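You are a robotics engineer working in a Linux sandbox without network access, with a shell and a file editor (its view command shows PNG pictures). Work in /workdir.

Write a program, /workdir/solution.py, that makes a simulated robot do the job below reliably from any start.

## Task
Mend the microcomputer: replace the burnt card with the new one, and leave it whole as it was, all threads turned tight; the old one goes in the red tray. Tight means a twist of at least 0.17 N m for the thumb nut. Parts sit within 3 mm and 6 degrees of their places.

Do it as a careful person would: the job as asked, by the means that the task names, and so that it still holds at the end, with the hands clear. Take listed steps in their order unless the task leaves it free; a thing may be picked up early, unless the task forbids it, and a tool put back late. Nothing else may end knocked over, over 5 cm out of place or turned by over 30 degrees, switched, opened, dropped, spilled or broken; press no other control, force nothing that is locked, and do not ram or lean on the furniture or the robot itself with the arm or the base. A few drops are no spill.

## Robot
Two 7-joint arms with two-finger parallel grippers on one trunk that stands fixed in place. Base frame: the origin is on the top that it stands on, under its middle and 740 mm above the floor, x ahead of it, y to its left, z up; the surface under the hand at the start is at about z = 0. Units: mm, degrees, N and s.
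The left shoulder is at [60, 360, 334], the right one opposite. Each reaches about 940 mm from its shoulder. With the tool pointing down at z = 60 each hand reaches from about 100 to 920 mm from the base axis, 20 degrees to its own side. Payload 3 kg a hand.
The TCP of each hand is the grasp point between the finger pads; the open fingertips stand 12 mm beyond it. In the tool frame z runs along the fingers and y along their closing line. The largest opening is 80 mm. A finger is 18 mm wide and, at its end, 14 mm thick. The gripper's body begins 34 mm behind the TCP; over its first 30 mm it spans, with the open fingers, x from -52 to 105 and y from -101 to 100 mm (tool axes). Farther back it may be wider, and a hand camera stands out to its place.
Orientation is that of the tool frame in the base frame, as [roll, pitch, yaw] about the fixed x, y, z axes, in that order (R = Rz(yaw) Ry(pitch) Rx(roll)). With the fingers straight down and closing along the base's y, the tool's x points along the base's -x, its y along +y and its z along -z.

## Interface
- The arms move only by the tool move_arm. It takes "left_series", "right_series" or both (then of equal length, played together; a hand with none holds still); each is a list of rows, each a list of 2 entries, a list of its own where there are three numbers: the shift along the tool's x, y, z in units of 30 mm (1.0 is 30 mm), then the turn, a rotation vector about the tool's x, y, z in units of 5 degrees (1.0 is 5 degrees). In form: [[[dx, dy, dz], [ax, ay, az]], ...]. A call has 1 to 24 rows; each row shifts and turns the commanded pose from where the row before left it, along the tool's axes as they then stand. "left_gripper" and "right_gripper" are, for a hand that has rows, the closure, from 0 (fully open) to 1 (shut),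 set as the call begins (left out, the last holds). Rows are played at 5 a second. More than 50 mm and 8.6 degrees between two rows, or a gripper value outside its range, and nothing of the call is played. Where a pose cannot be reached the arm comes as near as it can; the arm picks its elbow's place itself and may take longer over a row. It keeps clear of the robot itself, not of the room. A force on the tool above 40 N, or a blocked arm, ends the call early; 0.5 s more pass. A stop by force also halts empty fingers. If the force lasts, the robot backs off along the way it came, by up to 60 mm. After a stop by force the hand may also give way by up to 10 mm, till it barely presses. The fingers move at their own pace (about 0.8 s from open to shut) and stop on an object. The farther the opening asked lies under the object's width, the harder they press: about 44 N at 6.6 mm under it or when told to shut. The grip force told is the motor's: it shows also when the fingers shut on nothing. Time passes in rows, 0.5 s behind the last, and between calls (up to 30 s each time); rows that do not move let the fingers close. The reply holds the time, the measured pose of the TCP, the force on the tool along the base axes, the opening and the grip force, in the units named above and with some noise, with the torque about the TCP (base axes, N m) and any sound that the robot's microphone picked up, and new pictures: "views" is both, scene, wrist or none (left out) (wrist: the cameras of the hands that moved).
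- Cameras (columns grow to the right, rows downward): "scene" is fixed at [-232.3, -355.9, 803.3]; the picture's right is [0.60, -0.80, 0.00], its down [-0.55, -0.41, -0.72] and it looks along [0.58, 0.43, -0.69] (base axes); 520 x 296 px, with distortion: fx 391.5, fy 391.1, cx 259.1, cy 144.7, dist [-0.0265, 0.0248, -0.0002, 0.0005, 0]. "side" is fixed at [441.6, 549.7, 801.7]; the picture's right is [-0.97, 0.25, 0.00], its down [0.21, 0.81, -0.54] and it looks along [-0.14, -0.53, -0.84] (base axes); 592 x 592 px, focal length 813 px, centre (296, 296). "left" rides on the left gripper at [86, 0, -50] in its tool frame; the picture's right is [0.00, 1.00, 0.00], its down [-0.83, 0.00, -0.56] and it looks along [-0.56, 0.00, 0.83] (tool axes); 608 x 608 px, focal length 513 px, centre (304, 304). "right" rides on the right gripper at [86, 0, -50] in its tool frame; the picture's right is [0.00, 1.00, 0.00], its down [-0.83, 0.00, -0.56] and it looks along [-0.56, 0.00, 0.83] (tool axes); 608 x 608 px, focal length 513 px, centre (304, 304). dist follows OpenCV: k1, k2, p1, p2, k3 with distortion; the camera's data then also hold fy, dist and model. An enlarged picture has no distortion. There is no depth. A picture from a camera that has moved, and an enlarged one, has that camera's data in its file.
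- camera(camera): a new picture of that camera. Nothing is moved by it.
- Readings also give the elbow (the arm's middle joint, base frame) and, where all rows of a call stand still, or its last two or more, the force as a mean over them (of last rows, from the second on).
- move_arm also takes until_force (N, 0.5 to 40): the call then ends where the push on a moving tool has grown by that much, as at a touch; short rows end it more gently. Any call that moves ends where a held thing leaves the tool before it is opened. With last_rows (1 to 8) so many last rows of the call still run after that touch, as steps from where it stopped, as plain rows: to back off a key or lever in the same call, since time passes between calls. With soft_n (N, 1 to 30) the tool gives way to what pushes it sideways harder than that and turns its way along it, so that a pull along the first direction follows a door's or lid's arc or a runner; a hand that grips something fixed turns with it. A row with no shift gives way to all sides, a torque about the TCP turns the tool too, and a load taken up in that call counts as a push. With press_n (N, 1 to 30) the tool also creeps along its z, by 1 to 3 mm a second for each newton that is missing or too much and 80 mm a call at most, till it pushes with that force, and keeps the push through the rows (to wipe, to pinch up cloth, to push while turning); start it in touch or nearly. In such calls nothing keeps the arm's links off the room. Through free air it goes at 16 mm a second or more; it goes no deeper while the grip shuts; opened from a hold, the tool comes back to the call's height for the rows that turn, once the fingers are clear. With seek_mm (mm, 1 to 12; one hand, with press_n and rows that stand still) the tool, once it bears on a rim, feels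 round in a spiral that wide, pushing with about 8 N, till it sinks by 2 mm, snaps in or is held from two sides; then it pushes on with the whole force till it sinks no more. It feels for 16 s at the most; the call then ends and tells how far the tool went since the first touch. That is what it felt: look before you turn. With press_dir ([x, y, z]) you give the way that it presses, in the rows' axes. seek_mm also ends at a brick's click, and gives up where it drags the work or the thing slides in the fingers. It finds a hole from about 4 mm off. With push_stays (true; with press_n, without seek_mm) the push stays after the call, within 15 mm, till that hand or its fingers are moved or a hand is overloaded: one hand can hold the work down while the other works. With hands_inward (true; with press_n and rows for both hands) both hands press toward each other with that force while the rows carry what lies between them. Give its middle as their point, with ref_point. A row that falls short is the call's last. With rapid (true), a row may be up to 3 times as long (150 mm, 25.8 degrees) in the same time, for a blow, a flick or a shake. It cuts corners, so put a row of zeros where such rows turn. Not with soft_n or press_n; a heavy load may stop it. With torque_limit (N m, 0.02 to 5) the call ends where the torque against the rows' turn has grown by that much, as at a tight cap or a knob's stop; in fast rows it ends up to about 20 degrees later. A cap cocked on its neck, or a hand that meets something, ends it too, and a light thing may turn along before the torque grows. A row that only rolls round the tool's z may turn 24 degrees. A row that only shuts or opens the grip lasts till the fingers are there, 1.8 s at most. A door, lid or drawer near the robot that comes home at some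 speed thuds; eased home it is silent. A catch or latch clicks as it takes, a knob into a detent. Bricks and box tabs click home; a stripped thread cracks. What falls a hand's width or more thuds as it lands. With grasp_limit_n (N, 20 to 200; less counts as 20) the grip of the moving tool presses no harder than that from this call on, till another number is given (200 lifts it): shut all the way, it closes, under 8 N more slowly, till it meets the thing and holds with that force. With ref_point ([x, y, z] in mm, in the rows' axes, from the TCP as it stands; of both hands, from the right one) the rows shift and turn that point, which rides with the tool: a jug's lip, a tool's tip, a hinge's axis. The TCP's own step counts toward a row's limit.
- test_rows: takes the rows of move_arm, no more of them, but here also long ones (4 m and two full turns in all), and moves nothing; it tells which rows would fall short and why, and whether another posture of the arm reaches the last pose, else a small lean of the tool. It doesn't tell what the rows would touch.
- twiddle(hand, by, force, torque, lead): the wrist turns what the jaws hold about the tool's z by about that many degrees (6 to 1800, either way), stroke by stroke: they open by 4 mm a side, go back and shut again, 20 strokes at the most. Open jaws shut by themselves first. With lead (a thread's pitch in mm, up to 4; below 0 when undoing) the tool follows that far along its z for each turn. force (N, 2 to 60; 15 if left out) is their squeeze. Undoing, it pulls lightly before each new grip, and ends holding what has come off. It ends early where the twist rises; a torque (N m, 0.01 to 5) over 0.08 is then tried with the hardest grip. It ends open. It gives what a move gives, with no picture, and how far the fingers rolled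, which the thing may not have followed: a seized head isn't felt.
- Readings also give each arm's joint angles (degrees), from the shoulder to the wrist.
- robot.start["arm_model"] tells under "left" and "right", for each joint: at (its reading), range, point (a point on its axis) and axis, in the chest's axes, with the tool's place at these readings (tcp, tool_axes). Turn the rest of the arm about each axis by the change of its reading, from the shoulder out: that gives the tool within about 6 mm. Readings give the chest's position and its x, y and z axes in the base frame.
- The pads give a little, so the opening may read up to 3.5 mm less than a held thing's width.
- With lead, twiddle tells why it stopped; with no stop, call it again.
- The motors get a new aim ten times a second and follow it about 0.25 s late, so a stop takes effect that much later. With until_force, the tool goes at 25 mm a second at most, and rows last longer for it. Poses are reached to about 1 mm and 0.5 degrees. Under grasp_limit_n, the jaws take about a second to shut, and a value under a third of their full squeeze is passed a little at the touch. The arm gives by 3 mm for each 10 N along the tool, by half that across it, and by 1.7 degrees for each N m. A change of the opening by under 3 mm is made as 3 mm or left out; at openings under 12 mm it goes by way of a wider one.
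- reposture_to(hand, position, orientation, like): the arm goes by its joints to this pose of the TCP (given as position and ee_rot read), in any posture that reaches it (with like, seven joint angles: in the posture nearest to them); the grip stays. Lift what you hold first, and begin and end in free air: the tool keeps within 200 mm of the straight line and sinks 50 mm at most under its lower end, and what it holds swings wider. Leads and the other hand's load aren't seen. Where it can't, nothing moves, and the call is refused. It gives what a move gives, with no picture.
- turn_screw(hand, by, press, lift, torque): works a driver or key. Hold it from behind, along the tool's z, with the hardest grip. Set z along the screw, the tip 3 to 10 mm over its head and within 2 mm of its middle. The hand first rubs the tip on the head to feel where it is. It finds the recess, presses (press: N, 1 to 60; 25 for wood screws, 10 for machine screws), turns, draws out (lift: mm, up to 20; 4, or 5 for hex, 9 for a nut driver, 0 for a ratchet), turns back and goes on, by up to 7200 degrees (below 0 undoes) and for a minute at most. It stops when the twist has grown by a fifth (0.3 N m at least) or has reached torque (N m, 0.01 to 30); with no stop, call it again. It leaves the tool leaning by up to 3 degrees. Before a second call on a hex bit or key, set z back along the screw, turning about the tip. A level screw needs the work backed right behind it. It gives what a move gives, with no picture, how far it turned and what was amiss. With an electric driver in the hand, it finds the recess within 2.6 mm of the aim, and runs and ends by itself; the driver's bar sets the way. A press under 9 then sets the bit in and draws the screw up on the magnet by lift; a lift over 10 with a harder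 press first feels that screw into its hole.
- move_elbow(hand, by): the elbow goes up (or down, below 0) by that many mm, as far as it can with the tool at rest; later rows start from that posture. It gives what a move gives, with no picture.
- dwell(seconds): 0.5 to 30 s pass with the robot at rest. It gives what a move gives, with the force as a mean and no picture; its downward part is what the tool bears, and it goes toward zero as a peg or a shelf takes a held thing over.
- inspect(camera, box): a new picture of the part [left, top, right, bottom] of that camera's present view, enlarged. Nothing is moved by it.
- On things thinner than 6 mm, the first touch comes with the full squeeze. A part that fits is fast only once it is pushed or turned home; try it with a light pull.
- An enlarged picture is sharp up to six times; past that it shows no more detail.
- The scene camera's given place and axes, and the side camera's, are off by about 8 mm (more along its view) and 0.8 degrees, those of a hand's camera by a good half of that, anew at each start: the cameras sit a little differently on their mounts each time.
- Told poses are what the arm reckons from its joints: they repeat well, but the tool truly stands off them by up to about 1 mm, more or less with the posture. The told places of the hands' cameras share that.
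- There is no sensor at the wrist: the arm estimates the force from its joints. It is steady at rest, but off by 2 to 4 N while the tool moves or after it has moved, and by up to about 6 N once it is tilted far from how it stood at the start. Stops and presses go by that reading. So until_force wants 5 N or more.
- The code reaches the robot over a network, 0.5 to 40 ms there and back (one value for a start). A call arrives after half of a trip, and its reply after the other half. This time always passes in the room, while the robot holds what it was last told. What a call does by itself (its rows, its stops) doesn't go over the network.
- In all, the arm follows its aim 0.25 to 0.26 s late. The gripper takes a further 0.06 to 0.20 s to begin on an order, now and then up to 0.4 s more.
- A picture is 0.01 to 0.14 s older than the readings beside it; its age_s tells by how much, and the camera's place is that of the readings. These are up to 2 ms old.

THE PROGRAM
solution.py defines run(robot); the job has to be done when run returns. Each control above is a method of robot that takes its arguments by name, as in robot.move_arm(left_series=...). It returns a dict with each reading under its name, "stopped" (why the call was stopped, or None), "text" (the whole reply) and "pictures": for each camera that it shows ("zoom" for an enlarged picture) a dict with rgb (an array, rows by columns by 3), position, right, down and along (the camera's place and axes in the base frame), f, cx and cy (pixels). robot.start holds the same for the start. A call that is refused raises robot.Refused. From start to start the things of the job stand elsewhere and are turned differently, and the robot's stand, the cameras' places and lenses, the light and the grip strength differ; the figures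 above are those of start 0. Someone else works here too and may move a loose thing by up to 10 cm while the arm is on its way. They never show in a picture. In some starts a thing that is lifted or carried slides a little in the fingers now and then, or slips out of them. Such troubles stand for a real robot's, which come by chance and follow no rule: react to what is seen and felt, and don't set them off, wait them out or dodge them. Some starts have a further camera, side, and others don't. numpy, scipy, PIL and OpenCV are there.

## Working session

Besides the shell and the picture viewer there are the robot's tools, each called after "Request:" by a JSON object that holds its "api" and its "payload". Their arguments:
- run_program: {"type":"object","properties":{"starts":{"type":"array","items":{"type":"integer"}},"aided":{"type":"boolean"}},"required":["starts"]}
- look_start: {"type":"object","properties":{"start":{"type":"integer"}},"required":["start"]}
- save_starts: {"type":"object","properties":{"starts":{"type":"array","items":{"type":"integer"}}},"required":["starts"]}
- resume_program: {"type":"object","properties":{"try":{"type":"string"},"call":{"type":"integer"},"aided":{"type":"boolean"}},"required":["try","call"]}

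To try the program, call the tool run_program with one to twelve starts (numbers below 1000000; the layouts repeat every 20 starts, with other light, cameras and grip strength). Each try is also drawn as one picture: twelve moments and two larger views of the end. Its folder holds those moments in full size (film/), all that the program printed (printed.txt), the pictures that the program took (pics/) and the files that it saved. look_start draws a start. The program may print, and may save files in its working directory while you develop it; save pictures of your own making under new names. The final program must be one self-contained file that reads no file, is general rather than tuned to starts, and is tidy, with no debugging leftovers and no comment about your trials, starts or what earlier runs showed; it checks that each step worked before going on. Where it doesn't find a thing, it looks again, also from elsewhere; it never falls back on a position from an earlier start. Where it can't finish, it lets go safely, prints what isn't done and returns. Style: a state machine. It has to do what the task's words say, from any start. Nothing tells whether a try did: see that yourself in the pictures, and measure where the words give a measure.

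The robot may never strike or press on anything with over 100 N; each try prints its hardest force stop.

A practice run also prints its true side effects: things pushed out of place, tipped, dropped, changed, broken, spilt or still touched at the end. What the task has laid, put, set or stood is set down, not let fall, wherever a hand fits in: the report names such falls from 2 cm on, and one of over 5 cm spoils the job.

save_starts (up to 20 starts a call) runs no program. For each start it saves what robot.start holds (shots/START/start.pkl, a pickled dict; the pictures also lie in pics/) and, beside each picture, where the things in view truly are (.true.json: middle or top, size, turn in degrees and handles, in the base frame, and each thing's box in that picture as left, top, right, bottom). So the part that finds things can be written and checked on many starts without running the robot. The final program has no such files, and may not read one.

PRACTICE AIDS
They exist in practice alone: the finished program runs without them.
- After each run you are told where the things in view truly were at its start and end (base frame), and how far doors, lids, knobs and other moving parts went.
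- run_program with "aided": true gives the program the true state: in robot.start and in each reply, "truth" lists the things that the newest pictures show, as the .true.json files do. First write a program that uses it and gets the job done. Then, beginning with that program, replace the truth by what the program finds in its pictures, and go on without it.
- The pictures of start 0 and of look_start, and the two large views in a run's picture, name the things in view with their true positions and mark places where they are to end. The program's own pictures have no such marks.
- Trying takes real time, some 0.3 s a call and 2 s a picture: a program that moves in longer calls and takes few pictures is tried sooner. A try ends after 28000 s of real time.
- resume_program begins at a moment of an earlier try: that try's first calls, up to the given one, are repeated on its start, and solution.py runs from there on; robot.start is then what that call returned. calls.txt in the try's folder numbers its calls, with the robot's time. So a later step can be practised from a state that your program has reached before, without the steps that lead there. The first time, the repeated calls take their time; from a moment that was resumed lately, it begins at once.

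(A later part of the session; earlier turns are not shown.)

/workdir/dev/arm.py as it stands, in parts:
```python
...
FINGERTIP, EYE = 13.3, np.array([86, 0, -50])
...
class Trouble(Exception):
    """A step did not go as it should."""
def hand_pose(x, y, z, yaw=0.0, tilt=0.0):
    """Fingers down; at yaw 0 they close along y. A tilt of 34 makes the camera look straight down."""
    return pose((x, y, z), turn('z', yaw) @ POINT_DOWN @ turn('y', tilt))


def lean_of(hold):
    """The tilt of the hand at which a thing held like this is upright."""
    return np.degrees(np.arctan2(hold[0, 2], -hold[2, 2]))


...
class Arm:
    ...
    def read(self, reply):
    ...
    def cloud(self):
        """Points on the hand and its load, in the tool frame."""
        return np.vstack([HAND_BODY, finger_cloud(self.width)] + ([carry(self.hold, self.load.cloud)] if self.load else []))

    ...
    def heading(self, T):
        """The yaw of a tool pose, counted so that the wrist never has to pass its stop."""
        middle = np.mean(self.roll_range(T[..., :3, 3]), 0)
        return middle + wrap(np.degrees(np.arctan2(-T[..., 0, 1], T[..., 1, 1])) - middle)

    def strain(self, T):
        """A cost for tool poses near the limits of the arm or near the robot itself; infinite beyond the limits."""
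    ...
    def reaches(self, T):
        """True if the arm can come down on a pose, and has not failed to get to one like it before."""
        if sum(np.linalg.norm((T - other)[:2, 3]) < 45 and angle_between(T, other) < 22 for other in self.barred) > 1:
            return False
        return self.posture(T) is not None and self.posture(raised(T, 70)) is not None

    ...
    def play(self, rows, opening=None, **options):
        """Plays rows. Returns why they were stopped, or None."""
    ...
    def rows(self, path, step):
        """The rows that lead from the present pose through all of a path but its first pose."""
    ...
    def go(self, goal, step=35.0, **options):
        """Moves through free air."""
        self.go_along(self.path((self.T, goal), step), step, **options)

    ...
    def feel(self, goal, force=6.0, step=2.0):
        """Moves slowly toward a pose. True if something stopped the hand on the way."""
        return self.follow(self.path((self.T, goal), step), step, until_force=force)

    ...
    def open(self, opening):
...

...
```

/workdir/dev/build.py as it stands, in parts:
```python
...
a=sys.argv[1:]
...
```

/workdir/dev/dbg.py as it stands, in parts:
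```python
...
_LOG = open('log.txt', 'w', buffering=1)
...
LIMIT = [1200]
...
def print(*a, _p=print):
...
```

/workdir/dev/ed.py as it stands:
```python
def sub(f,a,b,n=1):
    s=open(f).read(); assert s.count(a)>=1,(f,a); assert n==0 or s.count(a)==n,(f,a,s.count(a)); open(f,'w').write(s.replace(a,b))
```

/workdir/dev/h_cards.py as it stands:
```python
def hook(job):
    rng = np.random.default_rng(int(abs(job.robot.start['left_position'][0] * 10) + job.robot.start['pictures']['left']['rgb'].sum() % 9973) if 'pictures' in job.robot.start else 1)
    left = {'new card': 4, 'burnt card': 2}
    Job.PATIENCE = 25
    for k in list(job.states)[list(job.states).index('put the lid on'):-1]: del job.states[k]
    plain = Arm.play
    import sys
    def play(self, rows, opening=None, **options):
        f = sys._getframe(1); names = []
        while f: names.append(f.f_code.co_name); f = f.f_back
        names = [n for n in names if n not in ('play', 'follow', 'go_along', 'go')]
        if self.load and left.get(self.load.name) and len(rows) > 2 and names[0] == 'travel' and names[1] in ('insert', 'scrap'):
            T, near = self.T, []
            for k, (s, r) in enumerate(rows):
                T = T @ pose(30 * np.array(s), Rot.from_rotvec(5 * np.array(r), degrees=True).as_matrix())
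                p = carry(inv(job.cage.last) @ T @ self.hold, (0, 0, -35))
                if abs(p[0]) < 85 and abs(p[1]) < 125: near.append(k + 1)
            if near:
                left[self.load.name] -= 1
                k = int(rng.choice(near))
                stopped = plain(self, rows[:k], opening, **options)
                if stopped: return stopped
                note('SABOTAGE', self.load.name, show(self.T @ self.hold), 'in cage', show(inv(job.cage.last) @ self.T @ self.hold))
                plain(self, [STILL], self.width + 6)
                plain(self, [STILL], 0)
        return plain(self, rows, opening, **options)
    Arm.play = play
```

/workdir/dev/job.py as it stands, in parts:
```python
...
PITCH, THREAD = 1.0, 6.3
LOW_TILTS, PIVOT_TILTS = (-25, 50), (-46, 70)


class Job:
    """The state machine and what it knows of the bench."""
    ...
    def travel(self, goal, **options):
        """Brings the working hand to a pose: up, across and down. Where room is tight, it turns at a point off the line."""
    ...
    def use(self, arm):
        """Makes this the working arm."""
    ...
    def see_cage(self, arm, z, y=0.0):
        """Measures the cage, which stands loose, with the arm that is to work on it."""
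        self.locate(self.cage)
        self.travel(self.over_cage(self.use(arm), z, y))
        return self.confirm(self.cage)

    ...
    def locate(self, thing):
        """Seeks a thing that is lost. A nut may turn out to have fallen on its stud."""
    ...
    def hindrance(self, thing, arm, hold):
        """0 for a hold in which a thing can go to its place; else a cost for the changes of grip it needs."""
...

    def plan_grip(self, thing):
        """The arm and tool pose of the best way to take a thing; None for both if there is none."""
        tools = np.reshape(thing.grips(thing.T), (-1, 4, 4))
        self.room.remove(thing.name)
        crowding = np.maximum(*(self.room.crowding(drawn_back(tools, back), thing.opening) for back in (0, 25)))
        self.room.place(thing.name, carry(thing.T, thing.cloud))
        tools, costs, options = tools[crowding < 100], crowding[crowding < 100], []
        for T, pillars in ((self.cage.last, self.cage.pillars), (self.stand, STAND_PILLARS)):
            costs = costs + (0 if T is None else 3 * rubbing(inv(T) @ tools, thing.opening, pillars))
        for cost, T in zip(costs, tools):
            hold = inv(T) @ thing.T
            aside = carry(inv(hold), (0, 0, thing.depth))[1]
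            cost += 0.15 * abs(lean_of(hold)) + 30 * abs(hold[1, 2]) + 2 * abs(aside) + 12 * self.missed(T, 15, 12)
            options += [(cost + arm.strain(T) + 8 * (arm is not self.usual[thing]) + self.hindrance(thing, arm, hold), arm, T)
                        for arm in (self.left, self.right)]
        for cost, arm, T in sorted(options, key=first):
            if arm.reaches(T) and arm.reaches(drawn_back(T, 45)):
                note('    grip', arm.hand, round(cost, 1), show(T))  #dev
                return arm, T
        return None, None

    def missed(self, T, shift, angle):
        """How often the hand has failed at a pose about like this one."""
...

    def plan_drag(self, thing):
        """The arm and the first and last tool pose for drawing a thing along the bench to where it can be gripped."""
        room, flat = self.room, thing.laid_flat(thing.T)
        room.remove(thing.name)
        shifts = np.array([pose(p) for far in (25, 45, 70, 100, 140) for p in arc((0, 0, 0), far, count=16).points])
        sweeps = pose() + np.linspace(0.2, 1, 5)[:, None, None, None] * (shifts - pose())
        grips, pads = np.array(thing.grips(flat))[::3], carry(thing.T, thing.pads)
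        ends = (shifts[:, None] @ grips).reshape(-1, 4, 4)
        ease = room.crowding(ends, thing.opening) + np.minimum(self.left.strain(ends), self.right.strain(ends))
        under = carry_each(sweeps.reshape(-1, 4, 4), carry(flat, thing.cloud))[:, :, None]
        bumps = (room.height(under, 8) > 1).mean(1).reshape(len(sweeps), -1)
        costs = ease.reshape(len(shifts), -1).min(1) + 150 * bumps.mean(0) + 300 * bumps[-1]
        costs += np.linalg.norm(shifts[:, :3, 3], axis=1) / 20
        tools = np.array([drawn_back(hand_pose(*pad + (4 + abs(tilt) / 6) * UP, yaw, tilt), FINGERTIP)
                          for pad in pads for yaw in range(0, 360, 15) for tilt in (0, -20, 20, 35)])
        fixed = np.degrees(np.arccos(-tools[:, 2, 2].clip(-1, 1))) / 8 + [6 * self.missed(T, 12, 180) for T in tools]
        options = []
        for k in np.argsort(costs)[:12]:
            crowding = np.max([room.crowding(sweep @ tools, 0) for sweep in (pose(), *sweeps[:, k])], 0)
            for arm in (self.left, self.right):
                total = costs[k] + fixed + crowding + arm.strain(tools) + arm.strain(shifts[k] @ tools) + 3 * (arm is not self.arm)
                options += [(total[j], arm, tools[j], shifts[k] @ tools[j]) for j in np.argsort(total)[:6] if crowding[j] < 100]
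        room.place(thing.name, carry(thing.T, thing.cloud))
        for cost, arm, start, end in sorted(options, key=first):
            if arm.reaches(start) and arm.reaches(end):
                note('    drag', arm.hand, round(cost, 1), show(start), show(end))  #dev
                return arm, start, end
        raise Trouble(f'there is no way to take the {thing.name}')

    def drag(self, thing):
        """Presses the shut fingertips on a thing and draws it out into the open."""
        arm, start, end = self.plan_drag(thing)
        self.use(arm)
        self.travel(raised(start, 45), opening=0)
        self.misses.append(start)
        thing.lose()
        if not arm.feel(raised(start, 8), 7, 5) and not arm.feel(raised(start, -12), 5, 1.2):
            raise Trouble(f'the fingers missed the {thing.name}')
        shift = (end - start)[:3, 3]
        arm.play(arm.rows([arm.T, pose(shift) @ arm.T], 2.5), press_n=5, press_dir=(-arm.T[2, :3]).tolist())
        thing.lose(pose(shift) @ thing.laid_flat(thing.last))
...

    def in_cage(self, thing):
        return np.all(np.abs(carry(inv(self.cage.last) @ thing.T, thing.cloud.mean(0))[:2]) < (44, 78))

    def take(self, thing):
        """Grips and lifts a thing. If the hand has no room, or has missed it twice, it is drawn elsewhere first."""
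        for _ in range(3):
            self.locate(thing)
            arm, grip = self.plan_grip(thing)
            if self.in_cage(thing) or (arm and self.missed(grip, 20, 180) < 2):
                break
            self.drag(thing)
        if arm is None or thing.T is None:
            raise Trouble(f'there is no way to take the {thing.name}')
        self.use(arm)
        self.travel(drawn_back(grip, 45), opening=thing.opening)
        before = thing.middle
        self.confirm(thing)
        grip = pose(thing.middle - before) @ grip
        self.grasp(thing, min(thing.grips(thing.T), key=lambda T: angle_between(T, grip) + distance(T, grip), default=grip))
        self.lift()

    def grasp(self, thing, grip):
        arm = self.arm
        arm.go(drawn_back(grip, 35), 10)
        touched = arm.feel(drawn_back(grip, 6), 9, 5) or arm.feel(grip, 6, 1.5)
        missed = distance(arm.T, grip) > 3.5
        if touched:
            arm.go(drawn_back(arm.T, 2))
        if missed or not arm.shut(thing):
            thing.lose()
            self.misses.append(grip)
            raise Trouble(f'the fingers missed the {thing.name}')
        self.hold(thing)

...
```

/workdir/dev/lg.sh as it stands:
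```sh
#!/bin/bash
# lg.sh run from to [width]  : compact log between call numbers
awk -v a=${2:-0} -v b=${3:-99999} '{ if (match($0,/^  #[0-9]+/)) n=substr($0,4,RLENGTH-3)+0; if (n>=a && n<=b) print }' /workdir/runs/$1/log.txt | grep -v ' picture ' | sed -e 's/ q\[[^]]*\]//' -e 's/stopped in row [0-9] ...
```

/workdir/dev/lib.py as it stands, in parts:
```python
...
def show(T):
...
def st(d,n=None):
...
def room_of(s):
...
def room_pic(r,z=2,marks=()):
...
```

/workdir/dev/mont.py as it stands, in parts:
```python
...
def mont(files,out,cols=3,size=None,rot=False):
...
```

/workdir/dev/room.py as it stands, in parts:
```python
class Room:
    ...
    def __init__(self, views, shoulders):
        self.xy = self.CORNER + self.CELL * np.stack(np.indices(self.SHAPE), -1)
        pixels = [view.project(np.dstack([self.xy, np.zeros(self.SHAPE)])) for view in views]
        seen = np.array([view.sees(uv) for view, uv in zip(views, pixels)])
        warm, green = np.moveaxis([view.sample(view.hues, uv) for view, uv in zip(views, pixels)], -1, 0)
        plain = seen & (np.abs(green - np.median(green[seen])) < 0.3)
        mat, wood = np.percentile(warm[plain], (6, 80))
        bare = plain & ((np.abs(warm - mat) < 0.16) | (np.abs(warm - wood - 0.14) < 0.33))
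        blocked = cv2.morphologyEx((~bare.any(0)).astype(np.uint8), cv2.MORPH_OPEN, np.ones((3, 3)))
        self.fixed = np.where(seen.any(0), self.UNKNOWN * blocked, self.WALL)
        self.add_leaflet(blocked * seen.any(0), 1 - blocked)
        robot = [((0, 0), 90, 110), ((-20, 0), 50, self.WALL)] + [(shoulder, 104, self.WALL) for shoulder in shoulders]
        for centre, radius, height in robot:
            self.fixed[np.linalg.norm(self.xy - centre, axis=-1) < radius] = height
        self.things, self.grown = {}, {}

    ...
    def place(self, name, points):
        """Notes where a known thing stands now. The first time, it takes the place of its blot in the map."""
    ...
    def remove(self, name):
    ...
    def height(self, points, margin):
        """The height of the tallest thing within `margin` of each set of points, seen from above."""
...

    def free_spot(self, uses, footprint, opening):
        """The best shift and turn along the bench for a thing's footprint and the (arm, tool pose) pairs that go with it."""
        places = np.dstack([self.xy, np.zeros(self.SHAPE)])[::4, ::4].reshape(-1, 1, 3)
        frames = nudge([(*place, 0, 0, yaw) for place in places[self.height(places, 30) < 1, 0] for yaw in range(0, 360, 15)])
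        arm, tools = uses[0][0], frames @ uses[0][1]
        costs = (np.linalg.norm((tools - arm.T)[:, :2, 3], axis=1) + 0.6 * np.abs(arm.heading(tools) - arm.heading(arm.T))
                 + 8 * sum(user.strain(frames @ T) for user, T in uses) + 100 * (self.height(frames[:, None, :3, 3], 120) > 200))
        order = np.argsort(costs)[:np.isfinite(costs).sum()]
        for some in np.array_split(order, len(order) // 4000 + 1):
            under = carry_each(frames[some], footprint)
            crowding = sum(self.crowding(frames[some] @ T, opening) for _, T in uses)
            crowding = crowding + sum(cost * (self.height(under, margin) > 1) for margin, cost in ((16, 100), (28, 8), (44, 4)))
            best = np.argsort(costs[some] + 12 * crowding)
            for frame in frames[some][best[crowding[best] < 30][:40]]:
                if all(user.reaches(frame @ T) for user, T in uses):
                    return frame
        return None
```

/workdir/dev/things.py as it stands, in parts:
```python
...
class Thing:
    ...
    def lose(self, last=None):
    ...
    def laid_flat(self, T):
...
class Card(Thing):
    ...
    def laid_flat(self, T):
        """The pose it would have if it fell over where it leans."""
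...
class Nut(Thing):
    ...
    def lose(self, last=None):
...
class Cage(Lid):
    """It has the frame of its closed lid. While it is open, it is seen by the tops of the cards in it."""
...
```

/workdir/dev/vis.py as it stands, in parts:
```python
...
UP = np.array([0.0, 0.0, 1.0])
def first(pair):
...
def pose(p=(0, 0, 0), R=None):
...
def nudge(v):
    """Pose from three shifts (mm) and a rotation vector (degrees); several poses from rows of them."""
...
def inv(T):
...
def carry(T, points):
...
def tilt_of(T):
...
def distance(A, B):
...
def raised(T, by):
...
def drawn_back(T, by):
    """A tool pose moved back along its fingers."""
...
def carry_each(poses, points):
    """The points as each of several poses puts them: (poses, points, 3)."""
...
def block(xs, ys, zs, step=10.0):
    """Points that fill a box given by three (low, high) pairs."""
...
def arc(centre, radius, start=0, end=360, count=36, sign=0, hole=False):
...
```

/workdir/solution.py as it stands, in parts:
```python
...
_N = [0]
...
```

```bash
cd /workdir/dev; ./py <<'EOF'
from ed import sub
s=open('job.py').read()
a=s.index('    def plan_drag(self, thing):'); b=s.index('    def in_cage(self, thing):')
s=s[:a]+'''    def plan_drag(self, thing):
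        """The arm and the tool poses for drawing a thing along the bench to where it can be gripped; None for both if none."""
        room, flat = self.room, thing.laid_flat(thing.T)
        room.remove(thing.name)
        ways, costs = room.ways_out(carry(flat, thing.cloud))
        grips = (ways[:, -1:] @ np.array(thing.grips(flat))[::5]).reshape(-1, 4, 4)
        ease = room.crowding(grips, thing.opening) + np.minimum(self.left.strain(grips), self.right.strain(grips))
        costs += np.minimum(ease.reshape(len(ways), -1).min(1), 120)
        tools = np.array([drawn_back(hand_pose(*pad + (4 + abs(tilt) / 4) * UP, yaw, tilt), FINGERTIP)
                          for pad in carry(thing.T, thing.pads) for yaw in range(0, 360, 10) for tilt in (0, -20, 20, 35, 50)])
        tools = tools[room.crowding(tools, PRESS_OPENING) < 100]
        awkward = 14 * (1 + tools[:, 2, 2]) ** 0.5 + [8 * self.missed(T, 12, 180) for T in tools]
        options = []
        for k in np.argsort(costs)[:60]:
            paths = (ways[k, ::3, None] @ tools).reshape(-1, 4, 4)
            crowding = room.crowding(paths, PRESS_OPENING).reshape(5, -1).max(0)
            for arm in (self.left, self.right):
                total = costs[k] + awkward + crowding + arm.strain(paths).reshape(5, -1).max(0) + 3 * (arm is not self.arm)
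                options += [(total[j], arm, ways[k] @ tools[j]) for j in np.argsort(total)[:4] if total[j] < 260 and crowding[j] < 100]
        room.place(thing.name, carry(thing.T, thing.cloud))
        for cost, arm, path in sorted(options, key=first):
            if abs(arm.heading(path[-1]) - arm.heading(path[0])) < 90 and arm.reaches(path[0]) and arm.reaches(path[-1]):
                note('    drag', arm.hand, round(cost, 1), show(path[0]), show(path[-1]))  #dev
                return arm, path
        return None, None

    def drag(self, thing):
        """Presses the fingertips on a thing and draws it out into the open. False if there is no way to."""
        arm, path = self.plan_drag(thing)
        if arm is None:
            return False
        self.use(arm)
        self.travel(raised(path[0], 45), opening=PRESS_OPENING)
        self.misses.append(path[0])
        thing.lose()
        if not arm.feel(raised(path[0], 8), 7, 5) and not arm.feel(raised(path[0], -14), 5, 1.2):
            raise Trouble(f'the fingers missed the {thing.name}')
        way = path @ inv(path[0])
        arm.play(arm.rows(way @ arm.T, 2.5), press_n=5, press_dir=(-arm.T[2, :3]).tolist())
        thing.lose(way[-1] @ thing.laid_flat(thing.last))
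        arm.go(raised(arm.T, 45), 15)
        return True

'''+s[b:]
open('job.py','w').write(s)
sub('job.py','''LOW_TILTS, PIVOT_TILTS = (-25, 50), (-46, 70)
''','''LOW_TILTS, PIVOT_TILTS = (-25, 50), (-46, 70)
PRESS_OPENING = 12.0
''')
sub('room.py','''    def free_spot(self''','''    def ways_out(self, footprint):
        """Ways to draw a footprint along the bench, each a series of shifts and turns, with costs for what it bumps into."""
        about, shares = pose(footprint.mean(0)), np.linspace(0, 1, 13)[:, None] ** (1, 1, 1, 1, 1, 2)
        moves = np.array([(*shift, 0, 0, yaw) for far in (25, 45, 70, 100, 140)
                          for shift in arc((0, 0, 0), far, count=24).points for yaw in (0, -20, 20, -45, 45, -80, 80)])
        ways = about @ nudge((moves[:, None] * shares).reshape(-1, 6)) @ inv(about)
        bumps = (self.height(carry_each(ways, footprint)[:, :, None], 8) > 1).mean(1).reshape(len(moves), -1)
        costs = 800 * (bumps - np.minimum.accumulate(bumps, 1)).max(1) + 100 * bumps.mean(1) + 300 * bumps[:, -1]
        return ways.reshape(len(moves), -1, 4, 4), costs + np.linalg.norm(moves * (1, 1, 1, 1, 1, 2), axis=1) / 15

    def free_spot(self''')
sub('room.py','((0, 0), 90, 110)','((0, 0), 66, 110)')
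sub('job.py','''        """The arm and tool pose of the best way to take a thing; None for both if there is none."""''',
'''        """The arm and tool pose of the best way to take a thing, and a cost for how little room the fingers have there."""''')
sub('job.py','''        for cost, T in zip(costs, tools):
            hold = inv(T) @ thing.T
            aside = carry(inv(hold), (0, 0, thing.depth))[1]
            cost += 0.15 * abs(lean_of(hold)) + 30 * abs(hold[1, 2]) + 2 * abs(aside) + 12 * self.missed(T, 15, 12)
            options += [(cost + arm.strain(T) + 8 * (arm is not self.usual[thing]) + self.hindrance(thing, arm, hold), arm, T)
                        for arm in (self.left, self.right)]
        for cost, arm, T in sorted(options, key=first):
            if arm.reaches(T) and arm.reaches(drawn_back(T, 45)):
                note('    grip', arm.hand, round(cost, 1), show(T))  #dev
                return arm, T
        return None, None
''','''        for tight, T in zip(costs, tools):
            hold = inv(T) @ thing.T
            aside = carry(inv(hold), (0, 0, thing.depth))[1]
            cost = tight + 0.15 * abs(lean_of(hold)) + 30 * abs(hold[1, 2]) + 2 * abs(aside) + 12 * self.missed(T, 15, 12)
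            options += [(cost + arm.strain(T) + 8 * (arm is not self.usual[thing]) + self.hindrance(thing, arm, hold), arm, T, tight)
                        for arm in (self.left, self.right)]
        for cost, arm, T, tight in sorted(options, key=first):
            if arm.reaches(T) and arm.reaches(drawn_back(T, 45)):
                note('    grip', arm.hand, round(cost, 1), 'tight', round(tight), show(T))  #dev
                return arm, T, tight
        return None, None, np.inf
''')
s=open('job.py').read()
a=s.index('    def take(self, thing):'); b=s.index("        self.use(arm)\n        self.travel(drawn_back(grip, 45)")
s=s[:a]+'''    def take(self, thing):
        """Grips and lifts a thing. Where the hand has no room, or keeps missing it, it is drawn elsewhere first."""
        for drags in range(4):
            self.locate(thing)
            arm, grip, tight = self.plan_grip(thing)
            easy = arm and tight / 100 + self.missed(grip, 25, 180) / 2 < 0.9
            if easy or drags == 3 or self.in_cage(thing) or not self.drag(thing):
                break
        if arm is None:
            raise Trouble(f'there is no way to take the {thing.name}')
'''+s[b:]
open('job.py','w').write(s)
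sub('job.py','arm, grip = self.plan_grip(thing)\n            if clear','arm, grip, _ = self.plan_grip(thing)\n            if clear')
sub('job.py','missed = distance(arm.T, grip) > 3.5','missed = distance(arm.T, grip) > 6')
open('lib.py','a').write('''
class _R(FakeRobot): Refused=Exception
def job_at(d,n):
    s=st(d,n); job=Job(_R())
    job.__dict__.update(s['job']); job.arm=getattr(job,s['arm']); job.room=room_of(s)
    th={t.name:t for t in (job.cage,job.lid,job.tray,job.old,job.new,*job.nuts)}
    for k,t in th.items(): t.__dict__.update(s['things'][k])
    for h,a in s['arms'].items():
        getattr(job,h).__dict__.update(a); getattr(job,h).load=th.get(a['load'])
    return job
''')
EOF
cat > t8.py <<'EOF'
def note(*a): print(*a)
ims=[]
for d,n,k in (('73',600,'new'),('74',300,'old'),('74',900,'new'),('75',900,'old'),('76',900,'old'),('77',400,'old'),('79',900,'old'),('82',900,'old'),('89',900,'old')):
    job=job_at('019_start'+d,n); c=getattr(job,k); c.T=c.last; job.misses=[]
    r=job.room; rr=np.linalg.norm(r.xy,axis=-1); r.fixed[(rr>=66)&(r.fixed==110)&(rr<91)]=0
    t=time.time(); print(d,show(c.T),job.in_cage(c)); job.plan_grip(c); t1=time.time()
    arm,p=job.plan_drag(c)
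    if arm is None: print('NONE'); p=[c.T]
    a,b=p[0],p[-1]
    print('   t %.1f %.1f'%(t1-t,time.time()-t1))
    im=room_pic(job.room,4,[a[:3,3],b[:3,3]]); f=lambda x,y:(int((349-(y+620)/4+.5)*4),int((189-(x+60)/4+.5)*4))
    cv2.arrowedLine(im,f(*a[:2,3]),f(*b[:2,3]),(0,0,0),2)
    for q in carry(a,block((-20,20),(-101,101),(-34,-34),20)): cv2.circle(im,f(*q[:2]),2,(255,0,255),-1)
    for q in carry(b@inv(a)@c.laid_flat(c.T),c.cloud): cv2.circle(im,f(*q[:2]),2,(0,140,0),-1)
    u,v=f(*a[:2,3]); im=cv2.copyMakeBorder(im,200,200,200,200,0)[v:v+400,u:u+400].copy(); cv2.putText(im,d,(4,26),0,0.9,(0,0,0),2); ims.append(im)
mont(ims,'/tmp/m.png',5,320)
EOF
./py < t8.py
```

```text
73 [304.90 122.43 34.41 | 60.34 -0.05 1.35] False
   t 0.2 0.5
74 [286.59 -135.93 3.60 | 90.34 -0.20 90.00] False
   t 0.1 0.7
74 [174.05 66.67 75.97 | 24.85 -12.19 41.90] False
   t 0.1 1.1
75 [59.79 -42.23 5.01 | 107.25 0.09 -98.88] False
NONE
   t 0.1 0.3
76 [372.67 -39.28 3.38 | 90.83 -0.29 -8.28] False
   t 0.1 0.3
77 [264.56 -105.28 3.28 | 91.23 0.15 57.17] False
   t 0.1 0.5
79 [124.95 48.75 4.80 | 90.02 -1.54 -3.78] False
   t 0.1 0.3
82 [115.10 39.96 5.15 | 89.81 -1.41 73.61] False
   t 0.1 0.4
89 [242.44 -151.43 5.22 | -86.05 -1.29 63.35] False
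NONE
   t 0.1 0.3parts:1494: RuntimeWarning: invalid value encountered in sqrt
```

View /tmp/m.png

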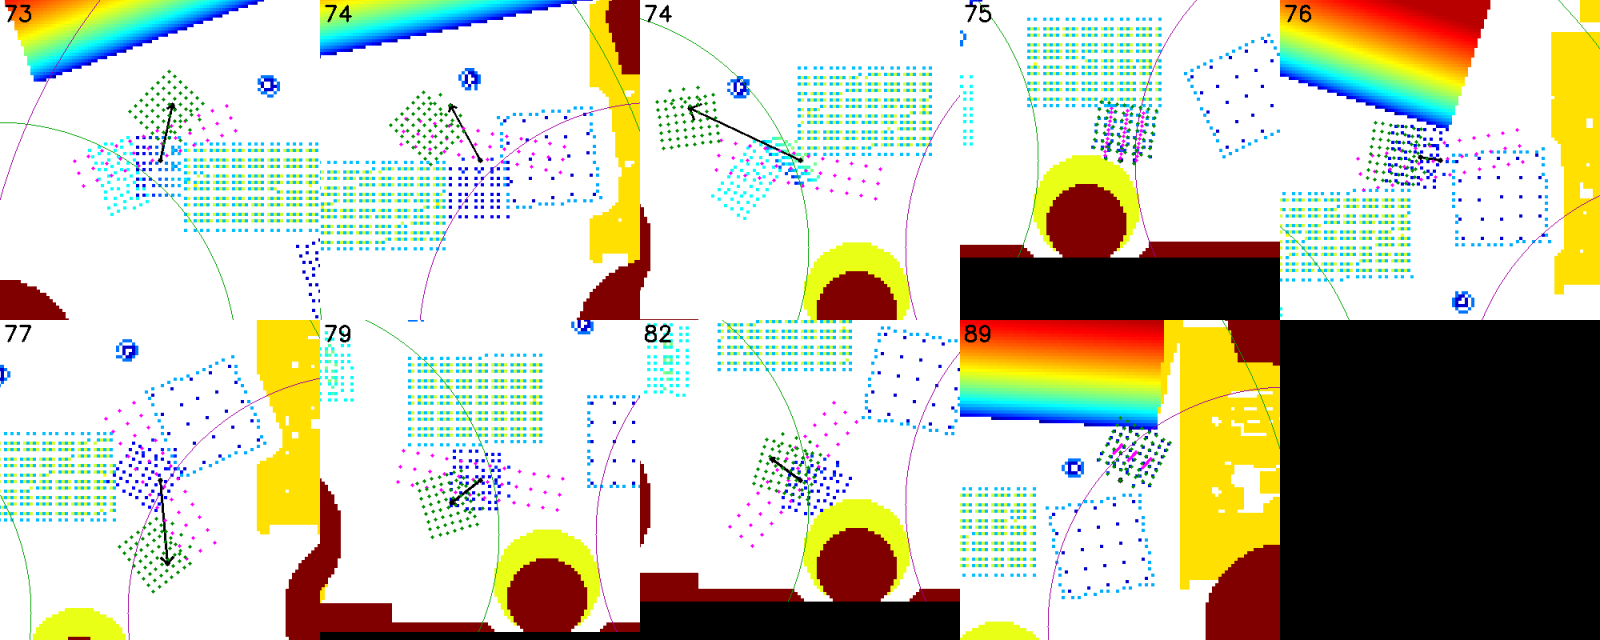

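```bash
cd /workdir/dev; ./py <<'EOF'
from ed import sub
sub('job.py','14 * (1 + tools[:, 2, 2]) ** 0.5 +','30 * (1 + tools[:, 2, 2]) +')
EOF
cat > h_short.py <<'EOF'
def hook(job):
    LIMIT[0] = _N[0] + 90
    r = job.room; rr = np.linalg.norm(r.xy, axis=-1); r.fixed[(rr >= 66) & (r.fixed == 110) & (rr < 91)] = 0
    job.misses = []
    s = list(job.states)
    for k in s[s.index('put the new card in its slot' if job.new.T is not None or job.cage.filled == Cage.SLOTS or _N[0] < 225 else 'put the lid on'):]: del job.states[k]
EOF
ls /workdir/runs/019_start74/state_0[12]*; grep -n "STATE\|SABOT" /workdir/runs/019_start74/log.txt | sed -n 8,16p; head -3 /workdir/runs/019_start74/calls.txt; sed -n 180,184p /workdir/runs/019_start74/calls.txt | cut -c1-150
```

```text
/workdir/runs/019_start74/state_0136.bin
/workdir/runs/019_start74/state_0144.bin
/workdir/runs/019_start74/state_0164.bin
/workdir/runs/019_start74/state_0178.bin
/workdir/runs/019_start74/state_0182.bin
/workdir/runs/019_start74/state_0194.bin
/workdir/runs/019_start74/state_0206.bin
/workdir/runs/019_start74/state_0219.bin
/workdir/runs/019_start74/state_0239.bin
/workdir/runs/019_start74/state_0251.bin
/workdir/runs/019_start74/state_0263.bin
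/workdir/runs/019_start74/state_0275.bin
/workdir/runs/019_start74/state_0287.bin
/workdir/runs/019_start74/state_0299.bin
214:STATE put the lid aside call 144
249:STATE put the lid aside call 164
251:STATE pull the burnt card call 164
288:STATE lay the burnt card in the tray call 178
292:SABOTAGE burnt card [258.72 -88.74 199.24 | -22.67 -0.51 -5.69] in cage [27.49 -78.46 94.24 | -22.67 -0.51 -6.60]
296:STATE lay the burnt card in the tray call 182
315:STATE lay the burnt card in the tray call 194
334:STATE lay the burnt card in the tray call 206
354:STATE lay the burnt card in the tray call 219
1 1.2 s move_arm
2 1.9 s move_arm
3 3.8 s reposture_to
180 337.7 s move_arm
181 338.6 s move_arm
182 339.9 s move_arm
183 340.9 s move_arm
184 340.9 s camera
```

```bash
cd /workdir/dev; python build.py ../runs/019_start74/state_0182.bin h_short.py
```

```text
2065 lines
```

Request:
{"api": "resume_program", "payload": {"try": "019_start74", "call": 182, "aided": true}}

```text
start 74: the program crashed; ended at 340 s after 0 calls; force stops 0; side effects: cage burnt was dropped, not set down; picture: runs/020_start74/film.png
truly, at the start (base frame, mm): cage lid middle [230.0, -10.0, 115.0], turned -90.0 degrees; processor card middle [230.0, 32.0, 66.0], turned -90.0 degrees; new card middle [145.0, 135.0, 41.0], turned -127.0 degrees; program card middle [230.0, -24.0, 66.0], turned -90.0 degrees; serial card middle [230.0, -52.0, 66.0], turned -90.0 degrees; thumb nut middle [230.0, 62.0, 114.0], turned -90.0 degrees; thumb nut middle [230.0, -82.0, 114.0], turned -90.0 degrees; burnt card middle [230.0, 4.0, 66.0], turned -90.0 degrees; red tray top [290.0, -223.0, 4.0], turned 96.0 degrees; leaflet middle [544.0, -53.0, 133.0], turned -77.0 degrees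; leaflet middle [590.0, -520.0, 133.0], turned -90.0 degrees; white rig board middle [373.0, -360.0, 11.0], turned -88.0 degrees; red rig board middle [283.0, -360.0, 11.0], turned -93.0 degrees; red tray middle [290.0, -223.0, 13.0], turned -84.0 degrees
truly, at the end (base frame, mm): cage lid middle [420.0, 276.0, 13.0], turned -75.0 degrees; processor card middle [229.0, 32.0, 66.0], turned -89.0 degrees; new card middle [145.0, 135.0, 41.0], turned -127.0 degrees; program card middle [230.0, -24.0, 66.0], turned -89.0 degrees; serial card middle [230.0, -52.0, 66.0], turned -89.0 degrees; thumb nut middle [260.0, 147.0, 9.0], turned -50.0 degrees; thumb nut middle [389.0, -124.0, 9.0], turned -20.0 degrees; burnt card middle [252.0, -135.0, 5.0], turned 180.0 degrees; red tray top [291.0, -229.0, 4.0], turned 97.0 degrees; card cage middle [230.0, -10.0, 58.0], turned -89.0 degrees; red tray middle [291.0, -229.0, 13.0], turned -83.0 degrees; nylon spacer middle [211.0, -307.0, 8.0], turned -90.0 degrees; leaflet middle [544.0, -53.0, 133.0], turned -77.0 degrees; card stand middle [145.0, 136.0, 22.0], turned -127.0 degrees; nylon spacer middle [207.0, -350.0, 8.0], turned -90.0 degrees; red rig board middle [283.0, -360.0, 11.0], turned -93.0 degrees
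truly, parts that move: white kit box left side turns from 90 (shut) to 0 (open) degrees: 0 at the start, 0 to 0 on the way, 0 at the end; white kit box left back ear turns from 90 (shut) to 0 (open) degrees: 0 at the start, 0 to 0 on the way, 0 at the end; white kit box left front ear turns from 90 (shut) to 0 (open) degrees: -0 at the start, -0 to -0 on the way, -0 at the end
Traceback (most recent call last):
  File "solution.py", line 2046, in develop
    job = Job(robot); restore(job, d); _N[0] = d['call']
  File "solution.py", line 1175, in __init__
    self.left, self.right = Arm(robot, 'left'), Arm(robot, 'right')
                            ~~~^^^^^^^^^^^^^^^
  File "solution.py", line 469, in __init__
    self.read(robot.start)
    ~~~~~~~~~^^^^^^^^^^^^^
  File "solution.py", line 476, in read
    trace(self)  #dev
    ~~~~~^^^^^^
  File "solution.py", line 1992, in trace
    note('  #%d t%.1f %s %s p[%.1f %.1f %.1f] y%.1f F%s T%s w%.1f q%s' % (_N[0], r['t'], h[0].upper(), '<'.join(names), *arm.T[:3, 3], arm.heading(arm.T),
    ~~~~^^^^^^^^^^^^^^^^^^^^^^^^^^^^^^^^^^^^^^^^^^^^^^^^^^^^^^^^^^^^^^^^^^^^^^^^^^^^^^^^^^^^^^^^^^^^^^^^^^^^^^^^^^^^^^^^^^^^^^^^^^^^^^^^^^^^^^^^^^^^^^^^^^
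  File "solution.py", line 1956, in note
    print(*a, file=_LOG)
    ~~~~~^^^^^^^^^^^^^^^
TypeError: print() got an unexpected keyword argument 'file'

During handling of the above exception, another exception occurred:

Traceback (most recent call last):
  File "solution.py", line 1936, in run
    return develop(robot, Job)  #dev
  File "solution.py", line 2054, in develop
    note(_tb.format_exc()); print('CRASH', repr(e))
    ~~~~^^^^^^^^^^^^^^^^^^
  File "solution.py", line 1956, in note
    print(*a, file=_LOG)
    ~~~~~^^^^^^^^^^^^^^^
TypeError: print() got an unexpected keyword argument 'file'
```

```bash
cd /workdir/dev; ./py <<'EOF'
from ed import sub
sub('dbg.py',"    print(*a, file=_LOG)","    _LOG.write(' '.join(map(str, a)) + '\\n')")
EOF
python build.py ../runs/019_start74/state_0182.bin h_short.py
```

```text
2065 lines
```

Request:
{"api": "resume_program", "payload": {"try": "019_start74", "call": 182, "aided": true}}

```text
start 74: the program ran to its end; ended at 451 s after 55 calls; force stops 0; side effects: none; picture: runs/021_start74/film.png
truly, at the start (base frame, mm): cage lid middle [230.0, -10.0, 115.0], turned -90.0 degrees; processor card middle [230.0, 32.0, 66.0], turned -90.0 degrees; new card middle [145.0, 135.0, 41.0], turned -127.0 degrees; program card middle [230.0, -24.0, 66.0], turned -90.0 degrees; serial card middle [230.0, -52.0, 66.0], turned -90.0 degrees; thumb nut middle [230.0, 62.0, 114.0], turned -90.0 degrees; thumb nut middle [230.0, -82.0, 114.0], turned -90.0 degrees; burnt card middle [230.0, 4.0, 66.0], turned -90.0 degrees; red tray top [290.0, -223.0, 4.0], turned 96.0 degrees; leaflet middle [544.0, -53.0, 133.0], turned -77.0 degrees; leaflet middle [590.0, -520.0, 133.0], turned -90.0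 degrees; white rig board middle [373.0, -360.0, 11.0], turned -88.0 degrees; red rig board middle [283.0, -360.0, 11.0], turned -93.0 degrees; red tray middle [290.0, -223.0, 13.0], turned -84.0 degrees
truly, at the end (base frame, mm): cage lid middle [420.0, 276.0, 13.0], turned -75.0 degrees; processor card middle [229.0, 32.0, 66.0], turned -89.0 degrees; new card middle [145.0, 135.0, 41.0], turned -127.0 degrees; program card middle [230.0, -24.0, 66.0], turned -89.0 degrees; serial card middle [230.0, -52.0, 66.0], turned -89.0 degrees; thumb nut middle [260.0, 147.0, 9.0], turned -50.0 degrees; thumb nut middle [389.0, -124.0, 9.0], turned -20.0 degrees; burnt card middle [285.0, -218.0, 9.0], turned 105.0 degrees; red tray top [288.0, -228.0, 4.0], turned 96.0 degrees; red tray middle [288.0, -228.0, 13.0], turned -84.0 degrees; nylon spacer middle [211.0, -307.0, 8.0], turned -90.0 degrees; red rig board middle [283.0, -360.0, 11.0], turned -93.0 degrees; nylon spacer middle [207.0, -350.0, 8.0], turned -90.0 degrees; white rig board middle [373.0, -360.0, 11.0], turned -88.0 degrees; nylon spacer middle [211.0, -393.0, 8.0], turned -90.0 degrees; nylon spacer middle [207.0, -436.0, 8.0], turned -90.0 degrees
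lay the burnt card in the tray: the fingers missed the burnt card
lay the burnt card in the tray: the left hand did not get where it was sent
The microcomputer is mended.
```

```bash
cd /workdir/dev; ./lq.sh 021_start74 182 240 175 | grep -v -E "examine|views_of"
```

```text
TRUE burnt card [ 251.6 -135.1    6.4] err [-0.4 -0.1  1.4] yaw 90.7/180.0 tilt 88.3/90
grip left 78.4 tight 60 [283.33 -134.63 19.84 | -178.58 -43.33 179.70]
#187 t352.2 L travel<take<scrap p[307.3 -129.5 149.7] y-19.2 F[2.4, -1.8, 1.4] T-0.15 w49.9 
#188 t353.3 L travel<take<scrap p[314.9 -133.3 149.6] y0.9 F[0.4, -1.6, 1.6] T-0.24 w49.9 
#189 t354.9 L go<travel<take p[314.9 -134.4 53.6] y0.7 F[1.0, -0.6, 2.6] T-0.25 w49.9 
TRUE burnt card [ 251.6 -135.4    3.6] err [-0.4 -0.4 -1.4] yaw 90.1/180.0 tilt 89.0/90
#191 t356.0 L go<grasp<take p[307.1 -134.6 41.4] y0.1 F[1.1, -1.4, 1.5] T-0.11 w49.9 
#192 t357.2 L feel<grasp<take p[304.8 -135.7 40.2] y0.3 F[1.5, -2.2, 3.3] T-0.28 w49.9 TOUCH
#193 t357.9 L go<grasp<take p[306.0 -135.0 40.9] y0.1 F[0.1, -3.6, 1.7] T-0.43 w49.9 
TROUBLE lay the burnt card in the tray the fingers missed the burnt card
#194 t360.5 L feel<back_off p[306.2 -134.8 84.7] y0.1 F[1.5, -1.2, -1.3] T-0.4 w49.9 
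STATE lay the burnt card in the tray call 194
#195 t361.5 L go<rise<travel p[305.9 -134.6 150.2] y0.2 F[1.2, -2.4, 0.2] T-0.4 w49.9 
TRUE burnt card [ 251.9 -135.9    4.4] err [-0.1 -0.9 -0.6] yaw 90.2/180.0 tilt 90.3/90
grip left 84.3 tight 70 [286.18 -135.81 14.99 | -179.87 5.26 0.21]
drag left 106.6 [280.23 -143.32 27.89 | 180 -35 100] [344.90 -116.53 27.89 | 180 -35 100]
#200 t375.6 L travel<drag<take p[280.2 -144.6 150.8] y-80.4 F[1.3, -2.1, -0.4] T0.21 w12.2 
#201 t376.9 L go<travel<drag p[280.5 -142.6 71.9] y-80.1 F[0.5, -1.3, -2.5] T0.21 w12.2 
#202 t379.1 L feel<drag<take p[280.6 -144.1 36.3] y-80.1 F[-0.1, -2.1, -0.5] T0.19 w12.2 
#203 t382.4 L feel<drag<take p[280.1 -143.3 24.3] y-79.6 F[0.8, -2.2, 0.1] T0.33 w12.2 TOUCH
#204 t387.7 L drag<take<scrap p[345.6 -118.6 23.8] y-79.6 F[-1.2, -3.3, 4.5] T0.18 w12.4 
#205 t388.8 L go<drag<take p[345.7 -117.3 66.4] y-79.6 F[0.0, -1.4, -3.6] T0.04 w12.2 
#206 t390.6 L go<rise<travel p[345.6 -117.1 249.1] y-79.7 F[0.6, -1.4, -1.6] T-0.01 w12.2 
TRUE burnt card [ 315.5 -120.1    4.1] err [ 0.5 -1.1 -0.9] yaw 107.2/-163.0 tilt 90.4/90
grip left 24.0 tight 10 [347.19 -110.36 14.34 | -179.50 0.36 17.22]
#211 t403.7 L travel<take<scrap p[347.4 -109.8 149.6] y-163.0 F[-1.0, -3.5, 1.0] T-0.08 w49.9 
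#212 t405.4 L go<travel<take p[347.6 -110.3 59.1] y-163.0 F[-0.6, -0.5, -0.3] T0.14 w49.9 
TRUE burnt card [ 316.  -119.9    3.7] err [ 1.  -0.9 -1.3] yaw 107.2/-163.0 tilt 90.2/90
#214 t406.5 L go<grasp<take p[347.6 -110.2 49.4] y-162.5 F[1.7, -0.7, -0.2] T0.14 w49.9 
#215 t408.4 L feel<grasp<take p[347.6 -110.6 19.8] y-162.5 F[-0.7, -1.7, -0.2] T0.18 w49.9 
#216 t409.7 L feel<grasp<take p[348.2 -110.0 13.7] y-163.0 F[-1.1, -0.7, 0.8] T0.18 w49.9 
#217 t411.3 L shut<grasp<take p[348.2 -109.9 13.7] y-163.0 F[-1.1, -0.6, 0.9] T0.17 w35.1 
#218 t415.5 L feel<lift<take p[348.0 -109.5 58.9] y-163.0 F[0.5, -1.6, -0.7] T-0.19 w35.1 
hold [1.18 -0 10.10 | -90.08 0.54 -89.15] lean 89.9 share 0.85
TRUE burnt card [ 315.5 -118.9   48.8] err [ 0.5  0.1 -1.2] yaw 106.2/-167.0 tilt 90.0/90
lay [293.36 -238.60 52.39 | 180 -35 -74.20]
routes [ 295.  906.  931.  882.  387.  349.  315.  539. 1057. 1041.  978.  909.  410. 1278. 1286.  539. 1137.]
#220 t416.9 L go<rise<travel p[348.6 -108.9 129.3] y-163.0 F[-0.3, -3.4, -1.2] T0.08 w35.1 
#221 t420.6 L travel<scrap p[292.8 -239.1 105.2] y-254.3 F[2.1, -2.4, -0.8] T0.01 w35.1 
#222 t421.5 L go<descend<travel p[293.8 -238.8 97.8] y-254.2 F[-0.6, -2.4, 2.2] T0.23 w35.1 
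TRUE red tray [ 287.5 -227.4    4. ] err [-0.5  0.6 -0. ] yaw 6.7/96.0 tilt 0.0/None
#224 t423.7 L feel<lower<scrap p[291.3 -241.9 62.5] y-254.2 F[1.7, -2.1, 0.8] T0.05 w35.1 
#225 t427.2 L feel<lower<scrap p[291.5 -241.9 50.5] y-254.2 F[0.1, -4.4, 0.3] T0.13 w35.1 TOUCH
TRUE burnt card [ 285.9 -220.6   22.9] err [ 0.9 -1.6 -1.1] yaw 15.5/-75.0 tilt 55.2/58
#226 t428.2 L open<release<scrap p[291.5 -241.9 50.4] y-254.2 F[0.2, -4.4, 0.7] T0.12 w50.1 
#227 t429.3 L go<release<scrap p[283.2 -217.3 87.8] y-254.3 F[1.1, -2.1, -0.7] T-0.04 w50.1 
STATE lay the burnt card in the tray call 227
routes [ 303.  847.  831.  344.  342. 1256. 1217.  521. 1027.  915.  894.  386.  417. 1433. 1402.  548. 1085.]
#228 t430.9 L go<rise<travel p[285.1 -216.6 149.4] y-254.2 F[1.0, -2.4, 1.4] T0.02 w50.1 
TROUBLE lay the burnt card in the tray the left hand did not get where it was sent
#231 t436.6 L feel<back_off p[282.9 -216.9 194.4] y-254.2 F[2.2, -2.2, 0.2] T-0.13 w80.0 
#232 t441.8 L back_off p[281.9 -216.3 310.2] y-254.2 F[1.5, -3.1, 0.5] T0.05 w80.0 left hand out of reach, approached as far as the arm can: row 7 (row 7: joint 5, 6 at its en
#233 t446.4 L swing<back_off p[229.8 -10.8 320.4] y-89.3 F[0.6, -3.9, -0.7] T0.06 w80.0 
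STATE lay the burnt card in the tray call 233
TRUE burnt card [ 284.6 -219.4    7.8] err [-0.4 -1.4 -1.2] yaw 15.5/105.0 tilt 87.0/90
END
```

```bash
cd /workdir/dev; ./py <<'EOF'
from ed import sub
sub('job.py','''    def in_cage(self, thing):
        return np.all(np.abs(carry(inv(self.cage.last) @ thing.T, thing.cloud.mean(0))[:2]) < (44, 78))
''','''    def lies_loose(self, thing):
        """True unless a thing is in or on the cage, or is a card that stands in its stand."""
        outside = np.any(np.abs(carry(inv(self.cage.last) @ thing.T, thing.cloud.mean(0))[:2]) > (44, 80))
        return outside and (tilt_of(thing.T) > 12 or not isinstance(thing, Card))
''')
sub('job.py','''            easy = arm and tight / 100 + self.missed(grip, 25, 180) / 2 < 0.9
            if easy or drags == 3 or self.in_cage(thing) or not self.drag(thing):
''','''            easy = arm and tight + 30 * self.missed(grip, 25, 180) < 55
            if easy or drags == 3 or not self.lies_loose(thing) or not self.drag(thing):
''')
sub('h_cards.py',"left = {'new card': 4, 'burnt card': 2}","left = {'new card': 2, 'burnt card': 1}")
sub('h_cards.py',"""    Job.PATIENCE = 25
    for k in list(job.states)[list(job.states).index('put the lid on'):-1]: del job.states[k]
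""","""    LIMIT[0] = 800
""")
EOF
python build.py h_cards.py
```

```text
2085 lines
```

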